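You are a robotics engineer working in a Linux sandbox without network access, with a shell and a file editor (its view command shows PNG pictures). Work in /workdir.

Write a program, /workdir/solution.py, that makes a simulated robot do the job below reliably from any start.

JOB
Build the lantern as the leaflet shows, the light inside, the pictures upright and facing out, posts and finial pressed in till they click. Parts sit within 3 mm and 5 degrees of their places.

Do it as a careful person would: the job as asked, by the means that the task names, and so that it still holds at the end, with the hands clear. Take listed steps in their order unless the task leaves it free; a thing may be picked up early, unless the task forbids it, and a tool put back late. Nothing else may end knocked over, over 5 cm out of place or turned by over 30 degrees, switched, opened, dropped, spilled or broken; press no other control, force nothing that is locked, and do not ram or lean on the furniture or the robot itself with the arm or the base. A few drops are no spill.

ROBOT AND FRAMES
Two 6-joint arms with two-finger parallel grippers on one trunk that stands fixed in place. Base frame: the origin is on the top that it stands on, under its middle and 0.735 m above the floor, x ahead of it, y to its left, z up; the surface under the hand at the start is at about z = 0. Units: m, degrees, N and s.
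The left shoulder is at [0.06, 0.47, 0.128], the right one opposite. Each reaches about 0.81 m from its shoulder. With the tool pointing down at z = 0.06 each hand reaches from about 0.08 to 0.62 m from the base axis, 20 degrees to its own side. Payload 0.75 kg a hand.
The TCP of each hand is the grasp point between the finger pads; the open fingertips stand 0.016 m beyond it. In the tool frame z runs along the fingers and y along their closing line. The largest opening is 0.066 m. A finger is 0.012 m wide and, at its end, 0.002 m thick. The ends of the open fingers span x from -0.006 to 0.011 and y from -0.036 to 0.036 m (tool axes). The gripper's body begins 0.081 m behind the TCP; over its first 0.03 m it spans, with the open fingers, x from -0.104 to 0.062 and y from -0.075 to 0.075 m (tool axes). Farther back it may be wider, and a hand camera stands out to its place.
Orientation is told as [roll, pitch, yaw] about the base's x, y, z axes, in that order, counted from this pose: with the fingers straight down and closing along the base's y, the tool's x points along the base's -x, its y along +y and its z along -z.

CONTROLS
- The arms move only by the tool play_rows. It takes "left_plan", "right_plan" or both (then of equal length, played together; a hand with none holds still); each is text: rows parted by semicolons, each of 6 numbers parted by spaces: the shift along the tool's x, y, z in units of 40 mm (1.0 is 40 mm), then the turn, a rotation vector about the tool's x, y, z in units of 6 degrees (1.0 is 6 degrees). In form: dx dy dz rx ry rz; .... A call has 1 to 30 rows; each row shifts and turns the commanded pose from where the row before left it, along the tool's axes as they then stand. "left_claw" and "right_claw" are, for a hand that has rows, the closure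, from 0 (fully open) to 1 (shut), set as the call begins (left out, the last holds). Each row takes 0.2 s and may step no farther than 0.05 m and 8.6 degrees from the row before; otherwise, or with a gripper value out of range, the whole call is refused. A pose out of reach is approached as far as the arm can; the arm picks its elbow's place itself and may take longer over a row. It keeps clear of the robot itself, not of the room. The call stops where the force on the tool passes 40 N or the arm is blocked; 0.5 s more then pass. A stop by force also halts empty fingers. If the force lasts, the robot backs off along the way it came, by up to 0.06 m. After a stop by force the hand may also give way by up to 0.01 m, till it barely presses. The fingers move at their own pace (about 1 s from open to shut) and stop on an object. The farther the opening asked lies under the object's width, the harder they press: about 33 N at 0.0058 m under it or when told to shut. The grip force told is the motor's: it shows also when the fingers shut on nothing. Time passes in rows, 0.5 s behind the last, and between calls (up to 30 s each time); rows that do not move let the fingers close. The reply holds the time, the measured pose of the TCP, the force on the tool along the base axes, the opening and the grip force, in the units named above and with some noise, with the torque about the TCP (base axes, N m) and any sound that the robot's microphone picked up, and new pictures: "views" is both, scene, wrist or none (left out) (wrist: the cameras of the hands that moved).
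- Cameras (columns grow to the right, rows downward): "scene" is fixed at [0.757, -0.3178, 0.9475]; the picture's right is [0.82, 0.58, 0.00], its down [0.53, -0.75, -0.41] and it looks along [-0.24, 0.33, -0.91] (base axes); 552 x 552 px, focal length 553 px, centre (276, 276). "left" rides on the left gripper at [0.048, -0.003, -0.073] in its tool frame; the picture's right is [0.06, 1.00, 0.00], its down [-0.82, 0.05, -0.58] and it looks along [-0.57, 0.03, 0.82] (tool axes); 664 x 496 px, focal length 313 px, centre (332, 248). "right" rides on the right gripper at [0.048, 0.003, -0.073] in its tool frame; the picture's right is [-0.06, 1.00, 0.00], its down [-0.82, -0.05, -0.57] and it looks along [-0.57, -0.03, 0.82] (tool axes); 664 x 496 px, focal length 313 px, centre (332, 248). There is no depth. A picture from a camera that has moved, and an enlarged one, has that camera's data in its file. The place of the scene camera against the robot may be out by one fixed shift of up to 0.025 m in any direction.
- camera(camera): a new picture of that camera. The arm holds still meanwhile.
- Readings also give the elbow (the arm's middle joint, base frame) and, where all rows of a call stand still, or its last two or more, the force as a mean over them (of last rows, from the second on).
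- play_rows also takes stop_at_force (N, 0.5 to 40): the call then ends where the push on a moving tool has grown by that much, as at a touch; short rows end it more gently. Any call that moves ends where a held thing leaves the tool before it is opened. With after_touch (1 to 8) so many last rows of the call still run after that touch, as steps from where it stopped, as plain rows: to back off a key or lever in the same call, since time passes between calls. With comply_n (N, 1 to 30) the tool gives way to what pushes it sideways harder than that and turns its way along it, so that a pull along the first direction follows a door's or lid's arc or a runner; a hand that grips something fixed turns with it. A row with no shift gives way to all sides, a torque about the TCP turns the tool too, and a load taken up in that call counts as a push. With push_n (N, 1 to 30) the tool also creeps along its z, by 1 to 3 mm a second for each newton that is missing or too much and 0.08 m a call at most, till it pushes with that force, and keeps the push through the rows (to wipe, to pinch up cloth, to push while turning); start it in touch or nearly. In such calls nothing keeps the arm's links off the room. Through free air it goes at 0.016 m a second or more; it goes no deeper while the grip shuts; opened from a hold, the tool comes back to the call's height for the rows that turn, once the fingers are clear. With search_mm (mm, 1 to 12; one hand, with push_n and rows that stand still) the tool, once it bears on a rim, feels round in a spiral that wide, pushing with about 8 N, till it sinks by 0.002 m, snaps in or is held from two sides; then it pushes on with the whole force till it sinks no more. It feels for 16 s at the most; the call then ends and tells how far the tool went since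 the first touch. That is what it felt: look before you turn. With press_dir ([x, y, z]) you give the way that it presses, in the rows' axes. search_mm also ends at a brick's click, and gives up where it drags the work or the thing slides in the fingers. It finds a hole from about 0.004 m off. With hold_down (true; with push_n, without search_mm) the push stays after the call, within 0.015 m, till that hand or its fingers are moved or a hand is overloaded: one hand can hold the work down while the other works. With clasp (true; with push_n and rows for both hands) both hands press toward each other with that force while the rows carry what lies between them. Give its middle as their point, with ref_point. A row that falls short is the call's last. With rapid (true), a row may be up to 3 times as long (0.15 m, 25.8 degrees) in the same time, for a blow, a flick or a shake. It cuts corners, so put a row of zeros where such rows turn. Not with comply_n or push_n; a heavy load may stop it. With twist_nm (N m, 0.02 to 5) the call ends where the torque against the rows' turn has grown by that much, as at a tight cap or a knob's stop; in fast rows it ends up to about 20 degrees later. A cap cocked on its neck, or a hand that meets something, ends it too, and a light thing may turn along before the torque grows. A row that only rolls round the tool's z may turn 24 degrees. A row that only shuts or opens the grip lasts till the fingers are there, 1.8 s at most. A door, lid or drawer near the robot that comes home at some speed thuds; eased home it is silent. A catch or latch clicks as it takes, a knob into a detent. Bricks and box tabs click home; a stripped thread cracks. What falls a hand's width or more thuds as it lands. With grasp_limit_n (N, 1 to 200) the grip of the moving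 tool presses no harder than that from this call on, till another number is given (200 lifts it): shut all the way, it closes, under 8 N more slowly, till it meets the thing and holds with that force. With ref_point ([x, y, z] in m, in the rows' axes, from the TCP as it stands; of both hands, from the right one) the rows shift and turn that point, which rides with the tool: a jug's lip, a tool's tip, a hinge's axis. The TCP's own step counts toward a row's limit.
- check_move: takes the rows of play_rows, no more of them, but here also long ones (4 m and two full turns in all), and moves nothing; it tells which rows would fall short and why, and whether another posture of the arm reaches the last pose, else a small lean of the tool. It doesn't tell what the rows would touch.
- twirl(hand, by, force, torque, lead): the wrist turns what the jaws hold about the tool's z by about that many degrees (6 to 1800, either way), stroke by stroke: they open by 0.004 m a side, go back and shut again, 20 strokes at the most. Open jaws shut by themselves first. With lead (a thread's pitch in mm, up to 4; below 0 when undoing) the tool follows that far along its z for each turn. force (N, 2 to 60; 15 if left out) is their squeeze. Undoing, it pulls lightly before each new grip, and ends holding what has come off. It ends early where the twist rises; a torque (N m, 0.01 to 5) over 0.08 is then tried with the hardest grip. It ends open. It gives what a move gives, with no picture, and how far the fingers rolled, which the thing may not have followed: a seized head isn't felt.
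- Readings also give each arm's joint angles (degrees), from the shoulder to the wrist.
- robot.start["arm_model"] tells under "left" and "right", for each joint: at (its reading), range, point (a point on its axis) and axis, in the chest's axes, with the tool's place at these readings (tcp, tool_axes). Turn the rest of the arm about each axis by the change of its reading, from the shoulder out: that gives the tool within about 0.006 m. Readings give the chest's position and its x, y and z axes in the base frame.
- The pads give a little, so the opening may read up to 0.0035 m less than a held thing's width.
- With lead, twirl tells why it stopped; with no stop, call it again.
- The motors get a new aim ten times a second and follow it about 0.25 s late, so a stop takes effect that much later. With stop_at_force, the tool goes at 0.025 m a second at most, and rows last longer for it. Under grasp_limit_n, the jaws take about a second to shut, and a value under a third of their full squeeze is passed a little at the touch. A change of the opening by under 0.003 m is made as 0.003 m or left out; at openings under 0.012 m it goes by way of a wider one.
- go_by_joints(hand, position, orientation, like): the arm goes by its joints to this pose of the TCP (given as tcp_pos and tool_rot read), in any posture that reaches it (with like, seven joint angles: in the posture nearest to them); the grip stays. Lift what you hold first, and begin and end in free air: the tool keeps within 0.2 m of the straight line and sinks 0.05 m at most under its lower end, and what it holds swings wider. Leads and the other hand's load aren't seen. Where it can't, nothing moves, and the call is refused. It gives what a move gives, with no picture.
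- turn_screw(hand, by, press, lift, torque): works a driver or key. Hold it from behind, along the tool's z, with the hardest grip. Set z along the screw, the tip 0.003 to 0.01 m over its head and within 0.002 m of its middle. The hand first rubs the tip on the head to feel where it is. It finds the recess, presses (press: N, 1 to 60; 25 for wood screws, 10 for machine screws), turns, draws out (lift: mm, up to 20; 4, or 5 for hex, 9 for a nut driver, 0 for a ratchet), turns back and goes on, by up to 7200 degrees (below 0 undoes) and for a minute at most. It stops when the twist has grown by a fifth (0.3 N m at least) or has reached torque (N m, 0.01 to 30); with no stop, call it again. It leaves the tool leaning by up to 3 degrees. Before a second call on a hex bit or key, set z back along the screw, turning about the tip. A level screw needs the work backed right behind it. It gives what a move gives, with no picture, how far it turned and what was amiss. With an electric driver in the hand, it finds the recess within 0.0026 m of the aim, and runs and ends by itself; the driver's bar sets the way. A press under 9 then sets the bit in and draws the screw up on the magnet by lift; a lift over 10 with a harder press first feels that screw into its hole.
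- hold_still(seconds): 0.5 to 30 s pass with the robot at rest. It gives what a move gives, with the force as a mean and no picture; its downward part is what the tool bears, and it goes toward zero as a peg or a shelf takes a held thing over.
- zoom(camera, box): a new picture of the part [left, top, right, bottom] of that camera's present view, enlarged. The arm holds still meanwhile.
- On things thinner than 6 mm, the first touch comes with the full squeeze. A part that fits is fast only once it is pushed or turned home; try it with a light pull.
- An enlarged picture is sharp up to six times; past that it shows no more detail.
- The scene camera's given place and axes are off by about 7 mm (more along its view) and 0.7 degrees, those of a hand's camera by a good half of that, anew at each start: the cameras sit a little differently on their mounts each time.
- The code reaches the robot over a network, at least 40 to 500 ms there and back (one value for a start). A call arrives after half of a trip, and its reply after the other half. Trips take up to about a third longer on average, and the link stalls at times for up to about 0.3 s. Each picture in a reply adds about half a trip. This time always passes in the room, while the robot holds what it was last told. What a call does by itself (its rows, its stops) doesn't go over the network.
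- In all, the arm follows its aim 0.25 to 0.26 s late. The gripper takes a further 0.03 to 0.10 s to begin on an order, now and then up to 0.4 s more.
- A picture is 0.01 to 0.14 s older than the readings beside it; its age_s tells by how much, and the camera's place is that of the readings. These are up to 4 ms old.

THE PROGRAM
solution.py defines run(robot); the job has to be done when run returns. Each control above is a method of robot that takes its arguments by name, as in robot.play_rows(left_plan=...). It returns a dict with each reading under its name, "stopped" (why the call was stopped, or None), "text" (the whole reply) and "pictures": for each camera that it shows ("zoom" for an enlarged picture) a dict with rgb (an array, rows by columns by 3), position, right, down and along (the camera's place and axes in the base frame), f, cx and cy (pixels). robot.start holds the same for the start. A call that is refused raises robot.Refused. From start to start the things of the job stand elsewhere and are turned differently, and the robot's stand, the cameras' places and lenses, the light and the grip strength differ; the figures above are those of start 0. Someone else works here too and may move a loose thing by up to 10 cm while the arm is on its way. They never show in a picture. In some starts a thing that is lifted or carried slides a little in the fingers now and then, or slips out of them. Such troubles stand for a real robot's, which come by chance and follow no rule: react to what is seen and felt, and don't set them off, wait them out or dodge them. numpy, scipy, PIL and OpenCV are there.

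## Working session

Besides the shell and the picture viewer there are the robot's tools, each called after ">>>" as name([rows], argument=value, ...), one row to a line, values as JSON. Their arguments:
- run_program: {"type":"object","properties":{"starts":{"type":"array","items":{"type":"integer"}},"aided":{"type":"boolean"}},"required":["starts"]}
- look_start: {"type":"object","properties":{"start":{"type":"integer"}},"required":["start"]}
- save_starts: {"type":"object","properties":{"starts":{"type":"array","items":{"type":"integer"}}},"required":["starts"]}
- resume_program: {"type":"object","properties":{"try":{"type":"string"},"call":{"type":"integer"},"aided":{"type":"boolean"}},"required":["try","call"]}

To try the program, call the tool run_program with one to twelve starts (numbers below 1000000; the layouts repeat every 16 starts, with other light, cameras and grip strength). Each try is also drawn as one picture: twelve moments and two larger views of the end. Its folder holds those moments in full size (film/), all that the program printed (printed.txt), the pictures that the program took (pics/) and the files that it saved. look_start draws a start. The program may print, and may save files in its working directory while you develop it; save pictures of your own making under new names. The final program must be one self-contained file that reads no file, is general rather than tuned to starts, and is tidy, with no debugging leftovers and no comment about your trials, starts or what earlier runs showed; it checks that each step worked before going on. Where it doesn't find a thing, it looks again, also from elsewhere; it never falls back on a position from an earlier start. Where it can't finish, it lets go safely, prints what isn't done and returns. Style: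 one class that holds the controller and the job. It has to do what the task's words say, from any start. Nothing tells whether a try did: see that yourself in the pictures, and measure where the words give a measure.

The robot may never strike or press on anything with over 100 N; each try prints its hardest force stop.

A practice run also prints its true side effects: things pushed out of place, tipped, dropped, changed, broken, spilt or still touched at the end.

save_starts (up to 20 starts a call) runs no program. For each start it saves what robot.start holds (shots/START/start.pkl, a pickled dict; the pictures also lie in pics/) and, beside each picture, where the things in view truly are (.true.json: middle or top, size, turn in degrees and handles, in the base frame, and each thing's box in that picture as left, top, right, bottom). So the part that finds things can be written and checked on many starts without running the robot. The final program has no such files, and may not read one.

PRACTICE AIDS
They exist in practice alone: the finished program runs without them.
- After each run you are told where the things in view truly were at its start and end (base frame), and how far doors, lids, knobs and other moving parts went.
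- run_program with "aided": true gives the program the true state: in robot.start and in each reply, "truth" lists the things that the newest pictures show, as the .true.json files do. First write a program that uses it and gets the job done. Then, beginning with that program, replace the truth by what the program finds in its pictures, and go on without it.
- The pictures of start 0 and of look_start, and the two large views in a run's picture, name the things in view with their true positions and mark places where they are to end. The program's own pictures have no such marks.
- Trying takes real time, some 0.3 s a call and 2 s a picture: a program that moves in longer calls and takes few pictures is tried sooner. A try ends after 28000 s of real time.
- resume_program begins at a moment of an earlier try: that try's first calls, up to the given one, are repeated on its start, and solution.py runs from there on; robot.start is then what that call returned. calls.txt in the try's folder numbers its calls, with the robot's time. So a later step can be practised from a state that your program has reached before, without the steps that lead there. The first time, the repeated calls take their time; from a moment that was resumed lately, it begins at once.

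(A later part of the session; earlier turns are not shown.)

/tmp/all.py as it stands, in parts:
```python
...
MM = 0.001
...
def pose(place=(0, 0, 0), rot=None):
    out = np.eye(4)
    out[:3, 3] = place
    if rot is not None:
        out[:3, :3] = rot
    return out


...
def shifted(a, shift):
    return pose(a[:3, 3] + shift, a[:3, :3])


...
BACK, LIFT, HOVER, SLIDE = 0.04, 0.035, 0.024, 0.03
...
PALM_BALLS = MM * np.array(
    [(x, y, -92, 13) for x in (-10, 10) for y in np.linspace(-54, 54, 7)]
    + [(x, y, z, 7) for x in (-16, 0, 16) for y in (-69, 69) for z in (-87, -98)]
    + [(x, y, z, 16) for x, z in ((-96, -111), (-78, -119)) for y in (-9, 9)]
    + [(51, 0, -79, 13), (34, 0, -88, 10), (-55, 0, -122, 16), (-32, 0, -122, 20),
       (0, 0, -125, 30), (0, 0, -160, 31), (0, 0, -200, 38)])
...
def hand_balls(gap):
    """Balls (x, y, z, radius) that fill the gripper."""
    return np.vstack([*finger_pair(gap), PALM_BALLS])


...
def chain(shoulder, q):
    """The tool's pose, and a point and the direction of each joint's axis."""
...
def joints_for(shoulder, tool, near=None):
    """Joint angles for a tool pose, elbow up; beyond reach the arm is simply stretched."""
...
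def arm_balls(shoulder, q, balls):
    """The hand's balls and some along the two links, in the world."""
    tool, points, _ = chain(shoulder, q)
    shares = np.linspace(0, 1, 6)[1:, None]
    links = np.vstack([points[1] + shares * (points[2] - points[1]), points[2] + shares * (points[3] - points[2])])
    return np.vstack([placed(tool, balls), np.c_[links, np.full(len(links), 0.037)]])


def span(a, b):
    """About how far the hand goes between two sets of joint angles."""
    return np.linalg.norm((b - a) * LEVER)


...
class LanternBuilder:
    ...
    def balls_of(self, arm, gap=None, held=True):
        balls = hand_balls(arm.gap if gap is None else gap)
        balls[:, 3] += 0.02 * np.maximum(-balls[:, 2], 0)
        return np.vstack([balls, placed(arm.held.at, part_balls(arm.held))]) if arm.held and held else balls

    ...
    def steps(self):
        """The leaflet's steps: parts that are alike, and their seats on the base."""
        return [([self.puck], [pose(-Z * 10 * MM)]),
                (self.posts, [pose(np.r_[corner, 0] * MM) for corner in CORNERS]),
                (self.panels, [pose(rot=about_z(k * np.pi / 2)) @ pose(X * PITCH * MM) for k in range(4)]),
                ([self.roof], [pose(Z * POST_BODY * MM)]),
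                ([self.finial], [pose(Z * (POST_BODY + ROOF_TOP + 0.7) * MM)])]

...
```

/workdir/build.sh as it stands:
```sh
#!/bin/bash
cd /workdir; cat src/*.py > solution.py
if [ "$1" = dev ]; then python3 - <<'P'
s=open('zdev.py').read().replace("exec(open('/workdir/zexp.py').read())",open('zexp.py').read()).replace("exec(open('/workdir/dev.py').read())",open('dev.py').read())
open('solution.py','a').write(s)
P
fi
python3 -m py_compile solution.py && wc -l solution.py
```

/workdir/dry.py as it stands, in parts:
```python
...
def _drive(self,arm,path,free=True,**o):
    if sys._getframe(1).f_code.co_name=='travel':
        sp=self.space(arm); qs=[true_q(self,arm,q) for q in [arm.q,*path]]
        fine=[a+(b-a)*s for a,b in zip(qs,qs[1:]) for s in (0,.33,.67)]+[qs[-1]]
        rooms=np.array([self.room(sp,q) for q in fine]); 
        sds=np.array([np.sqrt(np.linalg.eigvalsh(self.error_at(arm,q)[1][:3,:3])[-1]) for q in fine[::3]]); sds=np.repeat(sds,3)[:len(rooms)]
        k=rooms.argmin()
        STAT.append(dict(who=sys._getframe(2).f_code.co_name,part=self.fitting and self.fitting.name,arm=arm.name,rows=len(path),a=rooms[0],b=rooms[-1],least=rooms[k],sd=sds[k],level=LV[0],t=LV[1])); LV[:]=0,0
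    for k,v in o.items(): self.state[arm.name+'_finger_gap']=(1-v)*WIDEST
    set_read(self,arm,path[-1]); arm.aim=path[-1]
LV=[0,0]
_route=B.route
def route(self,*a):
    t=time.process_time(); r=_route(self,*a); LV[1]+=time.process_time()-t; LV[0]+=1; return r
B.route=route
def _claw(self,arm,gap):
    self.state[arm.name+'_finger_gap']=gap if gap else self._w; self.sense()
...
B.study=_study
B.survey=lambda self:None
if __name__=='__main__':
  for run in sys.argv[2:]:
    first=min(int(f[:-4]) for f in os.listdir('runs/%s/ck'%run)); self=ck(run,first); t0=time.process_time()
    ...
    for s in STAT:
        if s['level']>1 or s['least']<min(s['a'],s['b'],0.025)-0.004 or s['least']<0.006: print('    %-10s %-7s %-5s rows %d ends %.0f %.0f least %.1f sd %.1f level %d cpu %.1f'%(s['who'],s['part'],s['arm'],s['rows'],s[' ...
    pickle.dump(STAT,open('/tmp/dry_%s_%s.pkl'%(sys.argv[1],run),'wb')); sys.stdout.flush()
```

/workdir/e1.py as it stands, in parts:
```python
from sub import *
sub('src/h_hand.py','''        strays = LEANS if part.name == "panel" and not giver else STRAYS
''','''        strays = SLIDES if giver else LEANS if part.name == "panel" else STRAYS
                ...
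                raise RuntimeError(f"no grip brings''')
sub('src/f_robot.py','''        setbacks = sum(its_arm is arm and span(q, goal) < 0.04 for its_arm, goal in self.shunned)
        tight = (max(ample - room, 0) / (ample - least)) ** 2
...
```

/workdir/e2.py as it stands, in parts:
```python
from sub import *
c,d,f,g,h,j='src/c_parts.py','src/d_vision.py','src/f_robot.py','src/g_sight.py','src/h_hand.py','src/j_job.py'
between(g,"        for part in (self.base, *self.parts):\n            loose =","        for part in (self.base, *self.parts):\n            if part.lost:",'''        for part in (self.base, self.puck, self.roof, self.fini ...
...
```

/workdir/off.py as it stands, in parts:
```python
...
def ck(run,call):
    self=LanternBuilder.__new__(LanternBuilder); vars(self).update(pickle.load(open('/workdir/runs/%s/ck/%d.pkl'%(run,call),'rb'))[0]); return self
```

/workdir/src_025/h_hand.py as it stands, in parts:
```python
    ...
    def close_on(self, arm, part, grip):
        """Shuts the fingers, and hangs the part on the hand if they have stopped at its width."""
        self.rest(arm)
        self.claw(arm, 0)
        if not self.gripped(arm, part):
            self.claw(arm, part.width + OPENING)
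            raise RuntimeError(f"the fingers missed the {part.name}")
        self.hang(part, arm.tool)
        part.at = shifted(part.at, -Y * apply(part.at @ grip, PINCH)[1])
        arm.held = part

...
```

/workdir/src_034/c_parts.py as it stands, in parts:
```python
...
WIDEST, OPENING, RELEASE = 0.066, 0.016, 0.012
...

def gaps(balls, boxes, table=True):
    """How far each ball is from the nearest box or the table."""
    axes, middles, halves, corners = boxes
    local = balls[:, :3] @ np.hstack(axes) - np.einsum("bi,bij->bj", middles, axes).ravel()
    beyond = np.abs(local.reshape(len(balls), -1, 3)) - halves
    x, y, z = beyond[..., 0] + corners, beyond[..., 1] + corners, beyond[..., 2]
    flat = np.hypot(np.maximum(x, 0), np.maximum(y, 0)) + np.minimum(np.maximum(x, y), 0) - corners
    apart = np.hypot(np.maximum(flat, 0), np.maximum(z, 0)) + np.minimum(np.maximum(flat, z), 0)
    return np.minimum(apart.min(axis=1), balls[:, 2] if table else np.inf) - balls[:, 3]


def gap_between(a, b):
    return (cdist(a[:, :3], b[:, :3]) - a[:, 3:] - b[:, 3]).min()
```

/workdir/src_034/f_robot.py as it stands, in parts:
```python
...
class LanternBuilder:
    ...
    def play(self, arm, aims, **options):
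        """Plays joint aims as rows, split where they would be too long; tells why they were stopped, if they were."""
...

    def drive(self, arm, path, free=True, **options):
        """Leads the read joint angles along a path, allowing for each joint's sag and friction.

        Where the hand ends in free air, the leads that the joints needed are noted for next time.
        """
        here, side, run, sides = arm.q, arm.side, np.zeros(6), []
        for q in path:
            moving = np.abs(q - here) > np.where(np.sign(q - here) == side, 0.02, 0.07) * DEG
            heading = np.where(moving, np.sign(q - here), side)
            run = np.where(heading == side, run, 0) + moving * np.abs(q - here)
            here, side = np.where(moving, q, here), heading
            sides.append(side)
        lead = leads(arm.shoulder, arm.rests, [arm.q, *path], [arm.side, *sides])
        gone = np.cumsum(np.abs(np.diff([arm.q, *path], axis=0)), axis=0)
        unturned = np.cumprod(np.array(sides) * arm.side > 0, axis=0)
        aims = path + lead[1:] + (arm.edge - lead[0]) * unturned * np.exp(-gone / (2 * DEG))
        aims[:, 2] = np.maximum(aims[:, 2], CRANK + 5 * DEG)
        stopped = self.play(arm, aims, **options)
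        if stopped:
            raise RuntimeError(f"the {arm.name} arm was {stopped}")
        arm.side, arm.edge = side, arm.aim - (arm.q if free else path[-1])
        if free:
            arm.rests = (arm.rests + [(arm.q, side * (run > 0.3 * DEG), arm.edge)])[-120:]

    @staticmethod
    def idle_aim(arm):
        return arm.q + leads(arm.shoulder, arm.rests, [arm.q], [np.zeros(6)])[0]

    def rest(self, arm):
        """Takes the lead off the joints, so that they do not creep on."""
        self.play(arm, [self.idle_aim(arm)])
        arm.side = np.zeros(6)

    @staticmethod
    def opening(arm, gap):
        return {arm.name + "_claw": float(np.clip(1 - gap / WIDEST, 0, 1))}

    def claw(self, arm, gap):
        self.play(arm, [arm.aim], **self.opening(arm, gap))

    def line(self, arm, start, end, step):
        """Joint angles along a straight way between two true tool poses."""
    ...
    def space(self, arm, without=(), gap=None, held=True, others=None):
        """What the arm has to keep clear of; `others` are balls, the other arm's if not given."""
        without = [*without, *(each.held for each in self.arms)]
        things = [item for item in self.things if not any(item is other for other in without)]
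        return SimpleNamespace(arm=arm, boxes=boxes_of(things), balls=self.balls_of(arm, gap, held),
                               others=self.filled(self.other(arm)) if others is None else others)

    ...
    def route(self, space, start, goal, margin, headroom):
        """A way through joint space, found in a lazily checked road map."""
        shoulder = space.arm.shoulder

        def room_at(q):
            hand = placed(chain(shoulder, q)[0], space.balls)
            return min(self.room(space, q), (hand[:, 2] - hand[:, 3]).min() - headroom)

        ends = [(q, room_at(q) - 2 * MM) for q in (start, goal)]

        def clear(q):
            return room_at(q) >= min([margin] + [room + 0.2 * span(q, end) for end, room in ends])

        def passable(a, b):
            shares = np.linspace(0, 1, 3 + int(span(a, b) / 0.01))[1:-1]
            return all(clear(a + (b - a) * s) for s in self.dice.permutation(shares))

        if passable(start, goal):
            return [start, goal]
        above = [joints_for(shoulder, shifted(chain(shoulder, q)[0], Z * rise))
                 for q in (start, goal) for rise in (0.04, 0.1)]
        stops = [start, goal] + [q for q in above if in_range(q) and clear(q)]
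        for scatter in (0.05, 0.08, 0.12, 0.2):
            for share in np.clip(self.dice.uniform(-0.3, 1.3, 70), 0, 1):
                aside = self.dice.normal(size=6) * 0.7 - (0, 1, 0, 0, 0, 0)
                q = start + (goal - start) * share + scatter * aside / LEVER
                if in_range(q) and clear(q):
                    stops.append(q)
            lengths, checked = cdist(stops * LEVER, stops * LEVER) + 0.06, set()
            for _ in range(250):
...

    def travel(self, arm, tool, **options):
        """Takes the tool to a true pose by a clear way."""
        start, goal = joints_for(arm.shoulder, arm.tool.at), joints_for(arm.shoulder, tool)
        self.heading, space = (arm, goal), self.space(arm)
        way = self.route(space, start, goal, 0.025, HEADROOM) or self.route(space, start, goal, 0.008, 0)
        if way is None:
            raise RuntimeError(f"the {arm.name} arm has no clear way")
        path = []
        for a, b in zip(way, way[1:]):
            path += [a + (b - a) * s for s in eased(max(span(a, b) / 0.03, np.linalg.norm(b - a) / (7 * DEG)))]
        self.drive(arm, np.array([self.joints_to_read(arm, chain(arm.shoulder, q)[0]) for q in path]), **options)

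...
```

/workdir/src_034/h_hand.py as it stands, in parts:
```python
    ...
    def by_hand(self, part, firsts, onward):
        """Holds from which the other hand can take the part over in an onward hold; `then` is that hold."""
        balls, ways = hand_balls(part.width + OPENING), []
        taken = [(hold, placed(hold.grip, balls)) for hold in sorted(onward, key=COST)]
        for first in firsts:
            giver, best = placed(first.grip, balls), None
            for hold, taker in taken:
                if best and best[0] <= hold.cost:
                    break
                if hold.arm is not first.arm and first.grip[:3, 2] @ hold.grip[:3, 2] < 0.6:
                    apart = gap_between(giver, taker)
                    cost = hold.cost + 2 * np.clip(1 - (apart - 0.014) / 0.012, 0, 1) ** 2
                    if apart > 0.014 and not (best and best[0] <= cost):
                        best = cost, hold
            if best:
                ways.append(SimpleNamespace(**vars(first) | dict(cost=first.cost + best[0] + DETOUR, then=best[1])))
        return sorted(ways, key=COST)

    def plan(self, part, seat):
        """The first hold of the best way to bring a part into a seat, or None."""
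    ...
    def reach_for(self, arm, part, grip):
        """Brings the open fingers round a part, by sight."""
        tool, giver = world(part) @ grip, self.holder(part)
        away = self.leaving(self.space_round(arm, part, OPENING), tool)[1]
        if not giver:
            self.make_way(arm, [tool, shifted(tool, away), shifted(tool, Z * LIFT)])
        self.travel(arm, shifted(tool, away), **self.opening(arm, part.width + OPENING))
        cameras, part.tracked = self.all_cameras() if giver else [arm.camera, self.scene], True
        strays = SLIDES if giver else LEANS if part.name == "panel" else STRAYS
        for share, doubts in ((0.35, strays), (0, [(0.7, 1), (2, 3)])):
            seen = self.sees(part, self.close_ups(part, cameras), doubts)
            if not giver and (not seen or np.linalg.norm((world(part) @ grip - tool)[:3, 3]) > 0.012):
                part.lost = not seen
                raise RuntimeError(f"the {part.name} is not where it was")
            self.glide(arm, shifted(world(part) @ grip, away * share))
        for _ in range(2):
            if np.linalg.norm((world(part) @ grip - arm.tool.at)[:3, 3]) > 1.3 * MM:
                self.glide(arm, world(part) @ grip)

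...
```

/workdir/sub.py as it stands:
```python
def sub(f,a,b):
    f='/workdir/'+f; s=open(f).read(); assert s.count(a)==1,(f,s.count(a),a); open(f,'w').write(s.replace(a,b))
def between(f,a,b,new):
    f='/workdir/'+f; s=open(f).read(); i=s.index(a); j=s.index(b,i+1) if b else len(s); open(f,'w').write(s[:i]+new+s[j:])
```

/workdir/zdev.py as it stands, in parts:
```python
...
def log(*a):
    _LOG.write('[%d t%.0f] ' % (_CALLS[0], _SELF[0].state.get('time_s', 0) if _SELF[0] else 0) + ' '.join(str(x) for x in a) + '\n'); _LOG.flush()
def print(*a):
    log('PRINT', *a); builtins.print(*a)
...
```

```bash
cd /workdir && cat > /tmp/p.py <<'E'
from sub import *
sub('src/c_parts.py','''def gaps(balls, boxes, table=True):
    """How far each ball is from the nearest box or the table."""
    axes,''','''def gap_table(balls, boxes):
    """How far each ball is from each box."""
    axes,''')
sub('src/c_parts.py','''    apart = np.hypot(np.maximum(flat, 0), np.maximum(z, 0)) + np.minimum(np.maximum(flat, z), 0)
    return np.minimum(apart.min(axis=1), balls[:, 2] if table else np.inf) - balls[:, 3]
''','''    return np.hypot(np.maximum(flat, 0), np.maximum(z, 0)) + np.minimum(np.maximum(flat, z), 0) - balls[:, 3:]


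def gaps(balls, boxes, table=True):
    """How far each ball is from the nearest box or the table."""
    return np.minimum(gap_table(balls, boxes).min(axis=1), balls[:, 2] - balls[:, 3] if table else np.inf)
''')
sub('src/c_parts.py','gap_table(balls, boxes):','all_gaps(balls, boxes):')
sub('src/c_parts.py','np.minimum(gap_table(','np.minimum(all_gaps(')
sub('src/f_robot.py','''    @staticmethod
    def room(space, q):
        balls = arm_balls(space.arm.shoulder, q, space.balls)
        room = gaps(balls, space.boxes).min()
        return min(room, gap_between(balls, space.others) - 0.008) if len(space.others) else room
''','''    @staticmethod
    def rooms(space, q):
        """How far the arm is from the table, from the other arm and from each box."""
        balls = arm_balls(space.arm.shoulder, q, space.balls)
        other = gap_between(balls, space.others) - 0.008 if len(space.others) else 1.0
        return np.r_[(balls[:, 2] - balls[:, 3]).min(), other, all_gaps(balls, space.boxes).min(axis=0)]

    def room(self, space, q):
        return self.rooms(space, q).min()
''')
between('src/f_robot.py','''        shoulder = space.arm.shoulder

        def room_at(q):''','''        def passable(a, b):''','''        shoulder, ends = space.arm.shoulder, [(q, self.rooms(space, q) - 2 * MM) for q in (start, goal)]
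        wanted = np.r_[margin + headroom, np.full(len(ends[0][1]) - 1, margin)]

        def clear(q):
            least = np.min([wanted] + [rooms + 0.2 * span(q, end) for end, rooms in ends], axis=0)
            return (self.rooms(space, q) >= least).all()

''')
sub('src/f_robot.py','''        """A way through joint space, found in a lazily checked road map."""''','''        """A way through joint space, found in a lazily checked road map.

        It keeps a margin from everything, except that it may near an end as close to a thing as that end is.
        """''')
sub('src/f_robot.py','''        above = [joints_for(shoulder, shifted(chain(shoulder, q)[0], Z * rise))
                 for q in (start, goal) for rise in (0.04, 0.1)]
''','''        above = [joints_for(shoulder, shifted(chain(shoulder, q)[0] @ pose(-Z * back), Z * rise))
                 for q in (start, goal) for back, rise in ((0, 0.04), (0, 0.1), (0.03, 0.03), (0.04, 0.1))]
''')
sub('src/f_robot.py','''    def travel(self, arm, tool, **options):''','''    def travel(self, arm, tool):''')
sub('src/f_robot.py','''for q in path]), **options)''','''for q in path]))''')
sub('src/f_robot.py','''    def drive(self, arm, path, free=True, **options):''','''    def drive(self, arm, path, free=True):''')
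sub('src/f_robot.py','''stopped = self.play(arm, aims, **options)''','''stopped = self.play(arm, aims)''')
sub('src/f_robot.py','''    @staticmethod
    def opening(arm, gap):
        return {arm.name + "_claw": float(np.clip(1 - gap / WIDEST, 0, 1))}

    def claw(self, arm, gap):
        self.play(arm, [arm.aim], **self.opening(arm, gap))
''','''    def claw(self, arm, gap):
        self.play(arm, [arm.aim], **{arm.name + "_claw": float(np.clip(1 - gap / WIDEST, 0, 1))})
''')
sub('src/h_hand.py','''        self.travel(arm, shifted(tool, away), **self.opening(arm, part.width + OPENING))
''','''        self.claw(arm, part.width + OPENING)
        self.travel(arm, shifted(tool, away))
''')
E
cat sub.py; PYTHONPATH=. python3 /tmp/p.py; grep -n "opening(" src/*.py; sed -n '/def route/,/def parking/p' src/f_robot.py
```

```text
def sub(f,a,b):
    f='/workdir/'+f; s=open(f).read(); assert s.count(a)==1,(f,s.count(a),a); open(f,'w').write(s.replace(a,b))
def between(f,a,b,new):
    f='/workdir/'+f; s=open(f).read(); i=s.index(a); j=s.index(b,i+1) if b else len(s); open(f,'w').write(s[:i]+new+s[j:])
src/g_sight.py:159:                mask = ndimage.binary_opening(mask, iterations=2)
    def route(self, space, start, goal, margin, headroom):
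        """A way through joint space, found in a lazily checked road map.

        It keeps a margin from everything, except that it may near an end as close to a thing as that end is.
        """
        shoulder, ends = space.arm.shoulder, [(q, self.rooms(space, q) - 2 * MM) for q in (start, goal)]
        wanted = np.r_[margin + headroom, np.full(len(ends[0][1]) - 1, margin)]

        def clear(q):
            least = np.min([wanted] + [rooms + 0.2 * span(q, end) for end, rooms in ends], axis=0)
            return (self.rooms(space, q) >= least).all()

        def passable(a, b):
            shares = np.linspace(0, 1, 3 + int(span(a, b) / 0.01))[1:-1]
            return all(clear(a + (b - a) * s) for s in self.dice.permutation(shares))

        if passable(start, goal):
            return [start, goal]
        above = [joints_for(shoulder, shifted(chain(shoulder, q)[0] @ pose(-Z * back), Z * rise))
                 for q in (start, goal) for back, rise in ((0, 0.04), (0, 0.1), (0.03, 0.03), (0.04, 0.1))]
        stops = [start, goal] + [q for q in above if in_range(q) and clear(q)]
        for scatter in (0.05, 0.08, 0.12, 0.2):
            for share in np.clip(self.dice.uniform(-0.3, 1.3, 70), 0, 1):
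                aside = self.dice.normal(size=6) * 0.7 - (0, 1, 0, 0, 0, 0)
                q = start + (goal - start) * share + scatter * aside / LEVER
                if in_range(q) and clear(q):
                    stops.append(q)
            lengths, checked = cdist(stops * LEVER, stops * LEVER) + 0.06, set()
            for _ in range(250):
                far, before = dijkstra(lengths, indices=1, return_predecessors=True)
                if np.isinf(far[0]):
                    break
                way = [0]
                while way[-1] != 1:
                    way.append(before[way[-1]])
                for a, b in zip(way, way[1:]):
                    if (a, b) not in checked and not passable(stops[a], stops[b]):
                        lengths[a, b] = lengths[b, a] = np.inf
                        break
                    checked.add((a, b))
                else:
                    return [stops[k] for k in way]
        return None

    def travel(self, arm, tool):
        """Takes the tool to a true pose by a clear way."""
        start, goal = joints_for(arm.shoulder, arm.tool.at), joints_for(arm.shoulder, tool)
        self.heading, space = (arm, goal), self.space(arm)
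        way = self.route(space, start, goal, 0.025, HEADROOM) or self.route(space, start, goal, 0.008, 0)
        if way is None:
            raise RuntimeError(f"the {arm.name} arm has no clear way")
        path = []
        for a, b in zip(way, way[1:]):
            path += [a + (b - a) * s for s in eased(max(span(a, b) / 0.03, np.linalg.norm(b - a) / (7 * DEG)))]
        self.drive(arm, np.array([self.joints_to_read(arm, chain(arm.shoulder, q)[0]) for q in path]))

    @staticmethod
    def parking(arm):
```

```bash
cd /workdir && (OMP_NUM_THREADS=1 timeout 550 python3 dry.py new 034_start96 034_start97 034_start98 034_start99 034_start104 034_start105 033_start92 033_start94 > /tmp/d1.txt 2>&1 &) ; OMP_NUM_THREADS=1 timeout 550 python3 dry.py new 034_start100 034_start101 034_start102 034_start103 034_start106 034_start107 030_start61 033_start95 2>&1; sleep 20; cat /tmp/d1.txt
```

```text
The lantern is built.
034_start100 44 travels, rows 1153 cpu 63 routing 4
The lantern is built.
034_start101 45 travels, rows 1110 cpu 46 routing 3
    reach_for  panel   right rows 26 ends 123 -0 least -0.2 sd 11.0 level 1 cpu 0.0
The lantern is built.
034_start102 41 travels, rows 1113 cpu 43 routing 4
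    reach_for  panel   left  rows 43 ends 40 6 least 5.8 sd 8.7 level 1 cpu 0.3
The lantern is built.
034_start103 43 travels, rows 1151 cpu 43 routing 4
    reach_for  panel   right rows 33 ends 152 -0 least -0.2 sd 9.9 level 1 cpu 0.0
    park       panel   left  rows 37 ends 2 152 least 1.7 sd 11.4 level 1 cpu 0.0
The lantern is built.
034_start106 41 travels, rows 1064 cpu 52 routing 4
    watch      roof    left  rows 29 ends 5 52 least 4.9 sd 11.9 level 1 cpu 0.0
Setback: no grip brings the puck to its place.
Traceback (most recent call last):
  File "/workdir/dry.py", line 41, in <module>
    STAT.clear(); self.build()
                  ~~~~~~~~~~^^
  File "/tmp/all.py", line 2101, in build
    self.assemble()
    ~~~~~~~~~~~~~^^
  File "/tmp/all.py", line 2076, in assemble
    if not self.persist(self.install, part, seats.pop(number)) and not part.seated:
           ~~~~~~~~~~~~^^^^^^^^^^^^^^^^^^^^^^^^^^^^^^^^^^^^^^^
  File "/tmp/all.py", line 2001, in persist
    self.review()
    ~~~~~~~~~~~^^
  File "/tmp/all.py", line 1593, in review
    self.spot(part, self.search_views())
    ~~~~~~~~~^^^^^^^^^^^^^^^^^^^^^^^^^^^
  File "/tmp/all.py", line 1523, in spot
    for view, place in ((view, place) for view in views for place in self.blobs(view, part)[:4]):
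                       ^^^^^^^^^^^^^^^^^^^^^^^^^^^^^^^^^^^^^^^^^^^^^^^^^^^^^^^^^^^^^^^^^^^^^^^^^
  File "/tmp/all.py", line 1523, in <genexpr>
    for view, place in ((view, place) for view in views for place in self.blobs(view, part)[:4]):
                                                                     ~~~~~~~~~~^^^^^^^^^^^^
  File "/tmp/all.py", line 1397, in blobs
    green, gold, wood = hues(view.rgb)
                             ^^^^^^^^
AttributeError: 'NoneType' object has no attribute 'rgb'
The lantern is built.
034_start96 43 travels, rows 1139 cpu 36 routing 3
    reach_for  panel   right rows 45 ends 15 -0 least -0.2 sd 11.3 level 1 cpu 0.0
    reach_for  panel   left  rows 27 ends 2 22 least 1.6 sd 11.8 level 1 cpu 0.1
The lantern is built.
034_start97 44 travels, rows 1126 cpu 48 routing 6
    carry      puck    left  rows 22 ends 6 24 least 5.3 sd 12.3 level 1 cpu 0.1
    watch      panel   left  rows 36 ends 6 43 least 5.7 sd 10.5 level 1 cpu 0.1
    reach_for  panel   right rows 34 ends 17 15 least 9.0 sd 12.2 level 2 cpu 2.8
    carry      panel   right rows 22 ends 4 17 least 3.9 sd 14.7 level 1 cpu 0.0
The lantern is built.
034_start98 42 travels, rows 1056 cpu 45 routing 3
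The lantern is built.
034_start99 40 travels, rows 999 cpu 42 routing 3
The lantern is built.
034_start104 40 travels, rows 1054 cpu 78 routing 4
    reach_for  finial  right rows 29 ends 28 2 least 2.1 sd 9.4 level 1 cpu 0.2
```

```bash
cd /workdir; cat /tmp/d1.txt | tail -12; pgrep -af dry.py; diff -r src src_034 | head -120
```

```text
The lantern is built.
034_start104 40 travels, rows 1054 cpu 78 routing 4
    reach_for  finial  right rows 29 ends 28 2 least 2.1 sd 9.4 level 1 cpu 0.2
The lantern is built.
034_start105 47 travels, rows 1191 cpu 80 routing 4
    reach_for  panel   left  rows 47 ends 5 21 least 5.0 sd 10.6 level 1 cpu 0.7
The lantern is built.
033_start92 47 travels, rows 1191 cpu 68 routing 4
The lantern is built.
033_start94 42 travels, rows 1101 cpu 39 routing 3
    reach_for  panel   right rows 14 ends 15 -0 least -0.2 sd 11.2 level 1 cpu 0.0
    watch      roof    left  rows 26 ends 2 77 least 2.3 sd 11.3 level 1 cpu 0.1
diff -r src/c_parts.py src_034/c_parts.py
254,255c254,255
< def all_gaps(balls, boxes):
<     """How far each ball is from each box."""
---
> def gaps(balls, boxes, table=True):
>     """How far each ball is from the nearest box or the table."""
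261,266c261,262
<     return np.hypot(np.maximum(flat, 0), np.maximum(z, 0)) + np.minimum(np.maximum(flat, z), 0) - balls[:, 3:]
< 
< 
< def gaps(balls, boxes, table=True):
<     """How far each ball is from the nearest box or the table."""
<     return np.minimum(all_gaps(balls, boxes).min(axis=1), balls[:, 2] - balls[:, 3] if table else np.inf)
---
>     apart = np.hypot(np.maximum(flat, 0), np.maximum(z, 0)) + np.minimum(np.maximum(flat, z), 0)
>     return np.minimum(apart.min(axis=1), balls[:, 2] if table else np.inf) - balls[:, 3]
diff -r src/f_robot.py src_034/f_robot.py
118c118
<     def drive(self, arm, path, free=True):
---
>     def drive(self, arm, path, free=True, **options):
135c135
<         stopped = self.play(arm, aims)
---
>         stopped = self.play(arm, aims, **options)
150a151,154
>     @staticmethod
>     def opening(arm, gap):
>         return {arm.name + "_claw": float(np.clip(1 - gap / WIDEST, 0, 1))}
> 
152c156
<         self.play(arm, [arm.aim], **{arm.name + "_claw": float(np.clip(1 - gap / WIDEST, 0, 1))})
---
>         self.play(arm, [arm.aim], **self.opening(arm, gap))
207,208c211
<     def rooms(space, q):
<         """How far the arm is from the table, from the other arm and from each box."""
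---
>     def room(space, q):
210,214c213,214
<         other = gap_between(balls, space.others) - 0.008 if len(space.others) else 1.0
<         return np.r_[(balls[:, 2] - balls[:, 3]).min(), other, all_gaps(balls, space.boxes).min(axis=0)]
< 
<     def room(self, space, q):
<         return self.rooms(space, q).min()
---
>         room = gaps(balls, space.boxes).min()
>         return min(room, gap_between(balls, space.others) - 0.008) if len(space.others) else room
234c234,235
<         """A way through joint space, found in a lazily checked road map.
---
>         """A way through joint space, found in a lazily checked road map."""
>         shoulder = space.arm.shoulder
236,239c237,241
<         It keeps a margin from everything, except that it may near an end as close to a thing as that end is.
<         """
<         shoulder, ends = space.arm.shoulder, [(q, self.rooms(space, q) - 2 * MM) for q in (start, goal)]
<         wanted = np.r_[margin + headroom, np.full(len(ends[0][1]) - 1, margin)]
---
>         def room_at(q):
>             hand = placed(chain(shoulder, q)[0], space.balls)
>             return min(self.room(space, q), (hand[:, 2] - hand[:, 3]).min() - headroom)
> 
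>         ends = [(q, room_at(q) - 2 * MM) for q in (start, goal)]
242,243c244
<             least = np.min([wanted] + [rooms + 0.2 * span(q, end) for end, rooms in ends], axis=0)
<             return (self.rooms(space, q) >= least).all()
---
>             return room_at(q) >= min([margin] + [room + 0.2 * span(q, end) for end, room in ends])
251,252c252,253
<         above = [joints_for(shoulder, shifted(chain(shoulder, q)[0] @ pose(-Z * back), Z * rise))
<                  for q in (start, goal) for back, rise in ((0, 0.04), (0, 0.1), (0.03, 0.03), (0.04, 0.1))]
---
>         above = [joints_for(shoulder, shifted(chain(shoulder, q)[0], Z * rise))
>                  for q in (start, goal) for rise in (0.04, 0.1)]
277c278
<     def travel(self, arm, tool):
---
>     def travel(self, arm, tool, **options):
287c288
<         self.drive(arm, np.array([self.joints_to_read(arm, chain(arm.shoulder, q)[0]) for q in path]))
---
>         self.drive(arm, np.array([self.joints_to_read(arm, chain(arm.shoulder, q)[0]) for q in path]), **options)
diff -r src/h_hand.py src_034/h_hand.py
156,157c156
<         self.claw(arm, part.width + OPENING)
<         self.travel(arm, shifted(tool, away))
---
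>         self.travel(arm, shifted(tool, away), **self.opening(arm, part.width + OPENING))
```

```bash
cd /workdir && cat > t34.py <<'E'
import glob,re,numpy as np
rows=[]
for f in sorted(glob.glob('runs/0[23]*_start*/log.txt')):
    run=f.split('/')[1]
    if run[:3] not in('028','029','030','031','033','034'): continue
    L=open(f).read().split('\n')
    for i,l in enumerate(L):
        m=re.search(r'> (reach_for|carry|lay_down) (\w+) (\w+)?',l)
        if not m: continue
        arm=m.group(2); miss=None
        for j in range(i+1,min(i+40,len(L))):
            if re.search(r'> travel '+arm,L[j]): 
                d=re.search(r'drive \w+ (\d+) rows; miss deg \[(.*?)\] mm \[(.*?)\] q \[(.*?)\] F \[(.*?)\]',L[j+1])
                if not d: d=re.search(r'drive \w+ (\d+) rows; miss deg \[(.*?)\] mm \[(.*?)\] q \[(.*?)\] F \[(.*?)\]',L[j+2])
                if not d: break
                miss=np.array(d.group(3).split(),float); mv=np.zeros(3)
                for k in range(j+2,min(j+9,len(L))):
                    e=re.search(arm+r' moved \((.*?) \|',L[k])
                    if e: mv=np.array(e.group(1).split(),float); break
                rows.append((run,l.split(']')[0][1:],m.group(1),m.group(3),arm,miss,mv,d.group(4),d.group(5))); break
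for kind in('reach_for','carry','lay_down'):
    R=[r for r in rows if r[2]==kind]
    a=np.array([np.linalg.norm(r[5]) for r in R]); b=np.array([np.linalg.norm(r[6]) for r in R]); c=np.array([np.linalg.norm(r[5]+r[6]) for r in R])
    print(kind,len(R),'miss',np.percentile(a,[50,90,99,100]).round(1),'moved',np.percentile(b,[50,90,99,100]).round(1),'both',np.percentile(c,[50,90,99,100]).round(1))
for r in sorted(rows,key=lambda r:-np.linalg.norm(r[5]+r[6]))[:22]: print(*r)
E
python3 t34.py | cut -c1-200
```

```text
reach_for 991 miss [ 1.7  3.1  5.2 25.7] moved [ 0.8  2.   4.4 15.9] both [ 2.   3.8  7.1 24.3]
carry 763 miss [ 1.7  3.4  5.3 12.1] moved [ 0.7  1.6  4.4 12.5] both [ 1.9  3.7  6.3 12.6]
lay_down 39 miss [1.7 3.  4.7 4.7] moved [1.1 2.9 3.8 3.8] both [2.5 3.6 5.7 6.7]
031_start80 335 t591 reach_for panel left [ 0.5 -7.1 24.7] [ 1.4  4.1 -0.7]  -6.  45.  78. -80.  80. 119. -10.2   1.3  14.8
034_start96 433 t794 reach_for panel left [-1.6 -0.8 20.2] [ 2.   5.4 -2.5]  -6.  44.  79. -80.  80. 120. -11.5   1.4  15.4
028_start41 662 t894 reach_for finial right [-1.9  0.2 -1.6] [15.5  3.2 -1.5]   21.   27.  101.   53.   73. -125. -2.3 -2.1  3.4
028_start17 569 t726 carry None left [-0.5  0.6  0.6] [-9.7 -7.7  1.3] -39.  50.  42. -75.  51.  79. -16.9  14.   -2.9
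031_start75 436 t809 carry None left [ -1.6   0.7 -12. ] [0.5 0.  0.7]  -47.   42.   37.  -18.   81. -137. -6.7  7.8 -5.5
030_start59 56 t100 reach_for puck left [ 1.6 -1.   6. ] [1.4 1.4 1.4] -37.  53.  36.   9.  66. -39. -4.4  4.4  1.2
031_start81 44 t69 reach_for puck left [ 0.9 -0.8  4.1] [0.1 2.7 3.4] -31.  61.  28. -21.  52.  14. -14.8   9.6   0.3
028_start45 113 t194 carry None right [1.7 1.  1.3] [4.8 0.5 2.6]   46.   39.   60.   -4.   68. -157. -5.  -5.6  0. 
028_start45 43 t59 reach_for puck right [0.5 0.8 3.3] [ 2.1 -1.   3.8]   43.   41.   65.  -22.   45. -142. -11.6 -12.2  -0.3
028_start35 38 t49 reach_for puck right [-1.3  0.6  1. ] [-3.  -1.1 -7. ]   40.   40.   68.  -13.   40. -160. -10.4  -6.9   0.7
029_start51 594 t1004 reach_for finial right [-0.9  0.2  6.8] [0.7 0.1 0.4]   50.   20.   70.  -15.   66. -148. 6.3 6.6 3.9
031_start81 71 t147 reach_for puck left [ 0.9 -2.   6.3] [-0.3  0.3  0.6] -30.  57.  35. -21.  46.  10. -9.8  4.9  1.8
030_start65 57 t91 carry None left [ 0.9  1.7 -9.3] [ 1.  -0.   2.7] -56.  55.  40.  11.  45. -33.  7.3 -8.9 -3. 
029_start56 555 t977 carry None right [-0.2  0.9 -4.6] [-0.8  0.3 -2.3]  41.  22.  71.  11.  60. 159. 2.6 0.9 3.3
031_start80 343 t622 reach_for panel left [-1.7  0.9 -7.4] [-1.  -2.2  1. ]  -5.  55.  64. -75.  87. 102. -15.2   2.1   4.7
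028_start45 72 t126 reach_for puck right [ 1.1  0.7 -0.6] [-2.4  5.6  3.5]  27.  19.  94.  -8.  76. -32. -6.1 -2.9  0.1
030_start65 43 t56 reach_for puck left [1.3 0.2 2.3] [-0.6  1.9  4. ] -31.  62.  26. -20.  52.  12. -21.4  12.2  -0.8
029_start47 56 t80 lay_down None right [-3.7 -0.9 -2.5] [-1.7 -0.8 -1. ]   -9.   22.  120.   60.   86. -145. 3.4 0.  2.3
030_start59 591 t1037 reach_for finial left [-5.1  3.  -0.8] [-0.6  0.3 -0.1] -15.  42.  73. -28. 106. 143. -12.4   2.4   0.6
030_start60 462 t708 carry None left [-1.1  1.7 -4.5] [-0.5  0.5 -1.4] -69.  41.  50.  58.  70.  98. -2.8 12.1 -1. 
028_start36 353 t527 carry None left [-0.9  1.  -6.5] [ 0.7 -0.   0.1]  -47.   40.   39.  -21.   79. -135. -10.5  12.2  -4.4
031_start83 38 t64 reach_for puck right [-1.3  2.4  3.1] [-3.3  2.1 -3.4]   41.   41.   66.  -19.   42. -148. -9.9 -8.7  1. 
```

```bash
cd /workdir && python3 - <<'E'
s=open('dry.py').read()
s=s.replace("        k=rooms.argmin()\n","""        k=rooms.argmin()
        def what(q):
            r=self.rooms(sp,q); j=r.argmin(); names=['table','other']+[t.name for t in self.things if not any(t is a.held for a in self.arms) for _ in t.boxes]
            balls=arm_balls(arm.shoulder,q,sp.balls)
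            if j==0: b=(balls[:,2]-balls[:,3]).argmin(); o=''
            elif j==1:
                d=cdist(balls[:,:3],sp.others[:,:3])-balls[:,3:]-sp.others[:,3]; b,o=np.unravel_index(d.argmin(),d.shape); ob=self.balls_of(self.other(arm)); o=(ob[o]/MM).round(0) if o<len(ob) else 'link'
            else: b=all_gaps(balls,sp.boxes)[:,j-2].argmin(); o=''
            return '%s %s %s'%(names[j],(sp.balls[b]/MM).round(0) if b<len(sp.balls) else 'link',o)
""").replace("sd=sds[k],","sd=sds[k],what=what(fine[k]),").replace("s['level'],s['t']))","s['level'],s['t']),s['what'])")
s=s.replace("B.survey=lambda self:None","B.survey=lambda self:None\ndef _spot(self,part,views): part.lost=False\nB.spot=_spot")
open('dry.py','w').write(s)
E
(OMP_NUM_THREADS=1 timeout 550 python3 dry.py new 034_start96 034_start97 034_start104 034_start105 033_start94 > /tmp/d1.txt 2>&1 &) ; OMP_NUM_THREADS=1 timeout 550 python3 dry.py new 034_start101 034_start102 034_start103 034_start106 034_start107 030_start61 033_start95 2>&1; sleep 5; cat /tmp/d1.txt
```

```text
The lantern is built.
034_start101 45 travels, rows 1110 cpu 72 routing 5
    reach_for  panel   right rows 26 ends 123 -0 least -0.2 sd 11.0 level 1 cpu 0.0 other [ 51.   0. -79.  15.] [ -96.   -9. -111.   18.]
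The lantern is built.
034_start102 41 travels, rows 1113 cpu 60 routing 6
    reach_for  panel   left  rows 43 ends 40 6 least 5.8 sd 8.7 level 1 cpu 0.4 post [ -96.    9. -111.   18.] 
The lantern is built.
034_start103 43 travels, rows 1151 cpu 58 routing 5
    reach_for  panel   right rows 33 ends 152 -0 least -0.2 sd 9.9 level 1 cpu 0.0 other [ 51.   0. -79.  15.] [ -96.   -9. -111.   18.]
    park       panel   left  rows 37 ends 2 152 least 1.7 sd 11.4 level 1 cpu 0.0 leaflet link 
The lantern is built.
034_start106 41 travels, rows 1064 cpu 73 routing 5
    watch      roof    left  rows 29 ends 5 52 least 4.9 sd 11.9 level 1 cpu 0.1 leaflet link 
Setback: no grip brings the puck to its place.
The lantern is built.
034_start107 42 travels, rows 1109 cpu 81 routing 4
Traceback (most recent call last):
  File "/workdir/dry.py", line 51, in <module>
    STAT.clear(); self.build()
                  ~~~~~~~~~~^^
  File "/tmp/all.py", line 2101, in build
    self.assemble()
    ~~~~~~~~~~~~~^^
  File "/tmp/all.py", line 2076, in assemble
    if not self.persist(self.install, part, seats.pop(number)) and not part.seated:
           ~~~~~~~~~~~~^^^^^^^^^^^^^^^^^^^^^^^^^^^^^^^^^^^^^^^
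  File "/tmp/all.py", line 2001, in persist
    self.review()
    ~~~~~~~~~~~^^
  File "/tmp/all.py", line 1589, in review
    for parent, at in self.haunts(part):
                      ~~~~~~~~~~~^^^^^^
  File "/tmp/all.py", line 1548, in haunts
    rises = () if part.seat is None else (0, 0.85 * part.entry)
                  ^^^^^^^^^
AttributeError: 'types.SimpleNamespace' object has no attribute 'seat'. Did you mean: 'seated'?
The lantern is built.
034_start96 43 travels, rows 1139 cpu 58 routing 5
    reach_for  panel   right rows 45 ends 15 -0 least -0.2 sd 11.3 level 1 cpu 0.1 other [ 51.   0. -79.  15.] [ -96.    9. -111.   18.]
    reach_for  panel   left  rows 27 ends 2 22 least 1.6 sd 11.8 level 1 cpu 0.3 leaflet link 
The lantern is built.
034_start97 44 travels, rows 1126 cpu 76 routing 10
    carry      puck    left  rows 22 ends 6 24 least 5.3 sd 12.3 level 1 cpu 0.1 panel [ 51.   0. -79.  15.] 
    watch      panel   left  rows 36 ends 6 43 least 5.7 sd 10.5 level 1 cpu 0.1 other [ 51.   0. -79.  15.] [ -96.    9. -111.   18.]
    reach_for  panel   right rows 34 ends 17 15 least 9.0 sd 12.2 level 2 cpu 4.1 leaflet link 
    carry      panel   right rows 22 ends 4 17 least 3.9 sd 14.7 level 1 cpu 0.1 leaflet link 
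The lantern is built.
034_start104 40 travels, rows 1054 cpu 108 routing 6
    reach_for  finial  right rows 29 ends 28 2 least 2.1 sd 9.4 level 1 cpu 0.3 leaflet [ -96.    9. -111.   18.] 
```

```bash
cd /workdir && cat > /tmp/p.py <<'E'
from sub import *
sub('src/h_hand.py','''        balls, ways = hand_balls(part.width + OPENING), []
''','''        balls, ways = np.vstack([hand_balls(part.width + OPENING), PALM_BALLS - (0, 0, BACK, 0)]), []
''')
E
PYTHONPATH=. python3 /tmp/p.py
cat > t35.py <<'E'
from off import *
import os
for run in sys.argv[1:]:
    cks=sorted(int(f[:-4]) for f in os.listdir('runs/%s/ck'%run))
    for c in cks:
        self=ck(run,c)
        if sum(p.seated for p in self.posts)==4: break
    out=[]
    for part in self.panels:
        out.append(' '.join('%.1f%s'%(getattr(h,'cost',99),'*' if h and h.then is not None else ' ') for h in (self.plan(part,s) for s in self.steps()[2][1])))
    print(run,' | '.join(out)); sys.stdout.flush()
E
R="034_start96 034_start97 034_start101 034_start103 033_start94 033_start95"
(OMP_NUM_THREADS=1 python3 t35.py $R > /tmp/d1.txt &); sleep 3; git stash list 2>/dev/null; cp src/h_hand.py /tmp/h_new.py; sed -i 's/np.vstack(\[hand_balls(part.width + OPENING), PALM_BALLS - (0, 0, BACK, 0)\])/hand_balls(part.width + OPENING)/' src/h_hand.py; (sleep 3; cp /tmp/h_new.py src/h_hand.py) & OMP_NUM_THREADS=1 python3 t35.py $R; sleep 25; echo new; cat /tmp/d1.txt; grep -n "PALM_BALLS" src/h_hand.py
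```

```text
034_start96 2.3  3.1  6.0* 2.3  | 3.5  3.8  6.9* 4.0* | 2.2  2.1  4.3* 3.3* | 2.0  2.1  4.2* 3.3*
034_start97 0.9  6.1* 6.0* 0.9  | 1.4  6.6* 6.4* 1.5  | 3.4  7.4* 3.7* 3.2* | 3.1  7.3* 3.6* 3.2*
034_start101 0.7  5.9* 5.8* 0.7  | 2.2  7.3* 7.1* 2.3  | 3.9  6.5* 3.9* 6.2  | 3.6  6.2* 3.8* 3.2*
034_start103 1.5  6.9* 5.9* 1.5  | 2.8  8.8* 6.6* 6.7  | 1.9  2.8  4.4* 3.3* | 1.9  2.8  4.2* 3.3*
033_start94 2.2  4.2  5.9* 2.2  | 2.7  4.2  6.7* 3.9* | 1.9  2.2  4.3* 3.3* | 1.8  2.2  4.2* 3.3*
033_start95 1.5  1.9  6.0* 1.5  | 3.2  1.9  7.0* 4.1* | 2.1  1.0  4.3* 3.3* | 2.0  1.0  4.2* 3.3*
new
034_start96 2.3  3.1  6.0* 2.3  | 3.5  3.8  6.9* 4.0* | 2.2  2.1  4.6* 3.3* | 2.0  2.1  5.3* 3.3*
034_start97 0.9  6.1* 6.0* 0.9  | 1.4  6.6* 6.4* 1.5  | 3.4  7.4* 4.6* 3.2* | 3.1  9.8* 4.3* 3.2*
034_start101 0.7  5.9* 5.8* 0.7  | 2.2  7.3* 7.1* 2.3  | 3.9  6.7* 4.8* 6.2  | 3.6  8.0* 4.5* 3.2*
034_start103 1.5  6.9* 5.9* 1.5  | 2.8  8.8* 6.6* 6.7  | 1.9  2.8  4.4* 3.3* | 1.9  2.8  5.1* 3.3*
033_start94 2.2  4.2  5.9* 2.2  | 2.7  4.2  6.7* 3.9* | 1.9  2.2  4.5* 3.3* | 1.8  2.2  5.4* 3.3*
033_start95 1.5  1.9  6.0* 1.5  | 3.2  1.9  7.0* 4.1* | 2.1  1.0  4.6* 3.3* | 2.0  1.0  5.2* 3.3*
The lantern is built.
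033_start94 42 travels, rows 1101 cpu 64 routing 5
    reach_for  panel   right rows 14 ends 15 -0 least -0.2 sd 11.2 level 1 cpu 0.0 other [ 51.   0. -79.  15.] [ -96.    9. -111.   18.]
    watch      roof    left  rows 26 ends 2 77 least 2.3 sd 11.3 level 1 cpu 0.1 leaflet link 
93:        balls, ways = np.vstack([hand_balls(part.width + OPENING), PALM_BALLS - (0, 0, BACK, 0)]), []
```

```bash
cd /workdir && cmp zexp.py zexp_full.py && ./build.sh dev && grep -c "drop" solution.py; cp -r src src_035; cat ev.sh
```

```text
2231 solution.py
0
#!/bin/bash
# ev.sh RUN : key events
grep -E "INSTALL|MISS|IN \(|SEATED|heard|Setback|CALL|PRINT" /workdir/runs/$1/log.txt | grep -v "None {'stops so far" | sed 's/ | z .*//; s/=========== //' | cut -c1-${2:-150}
```

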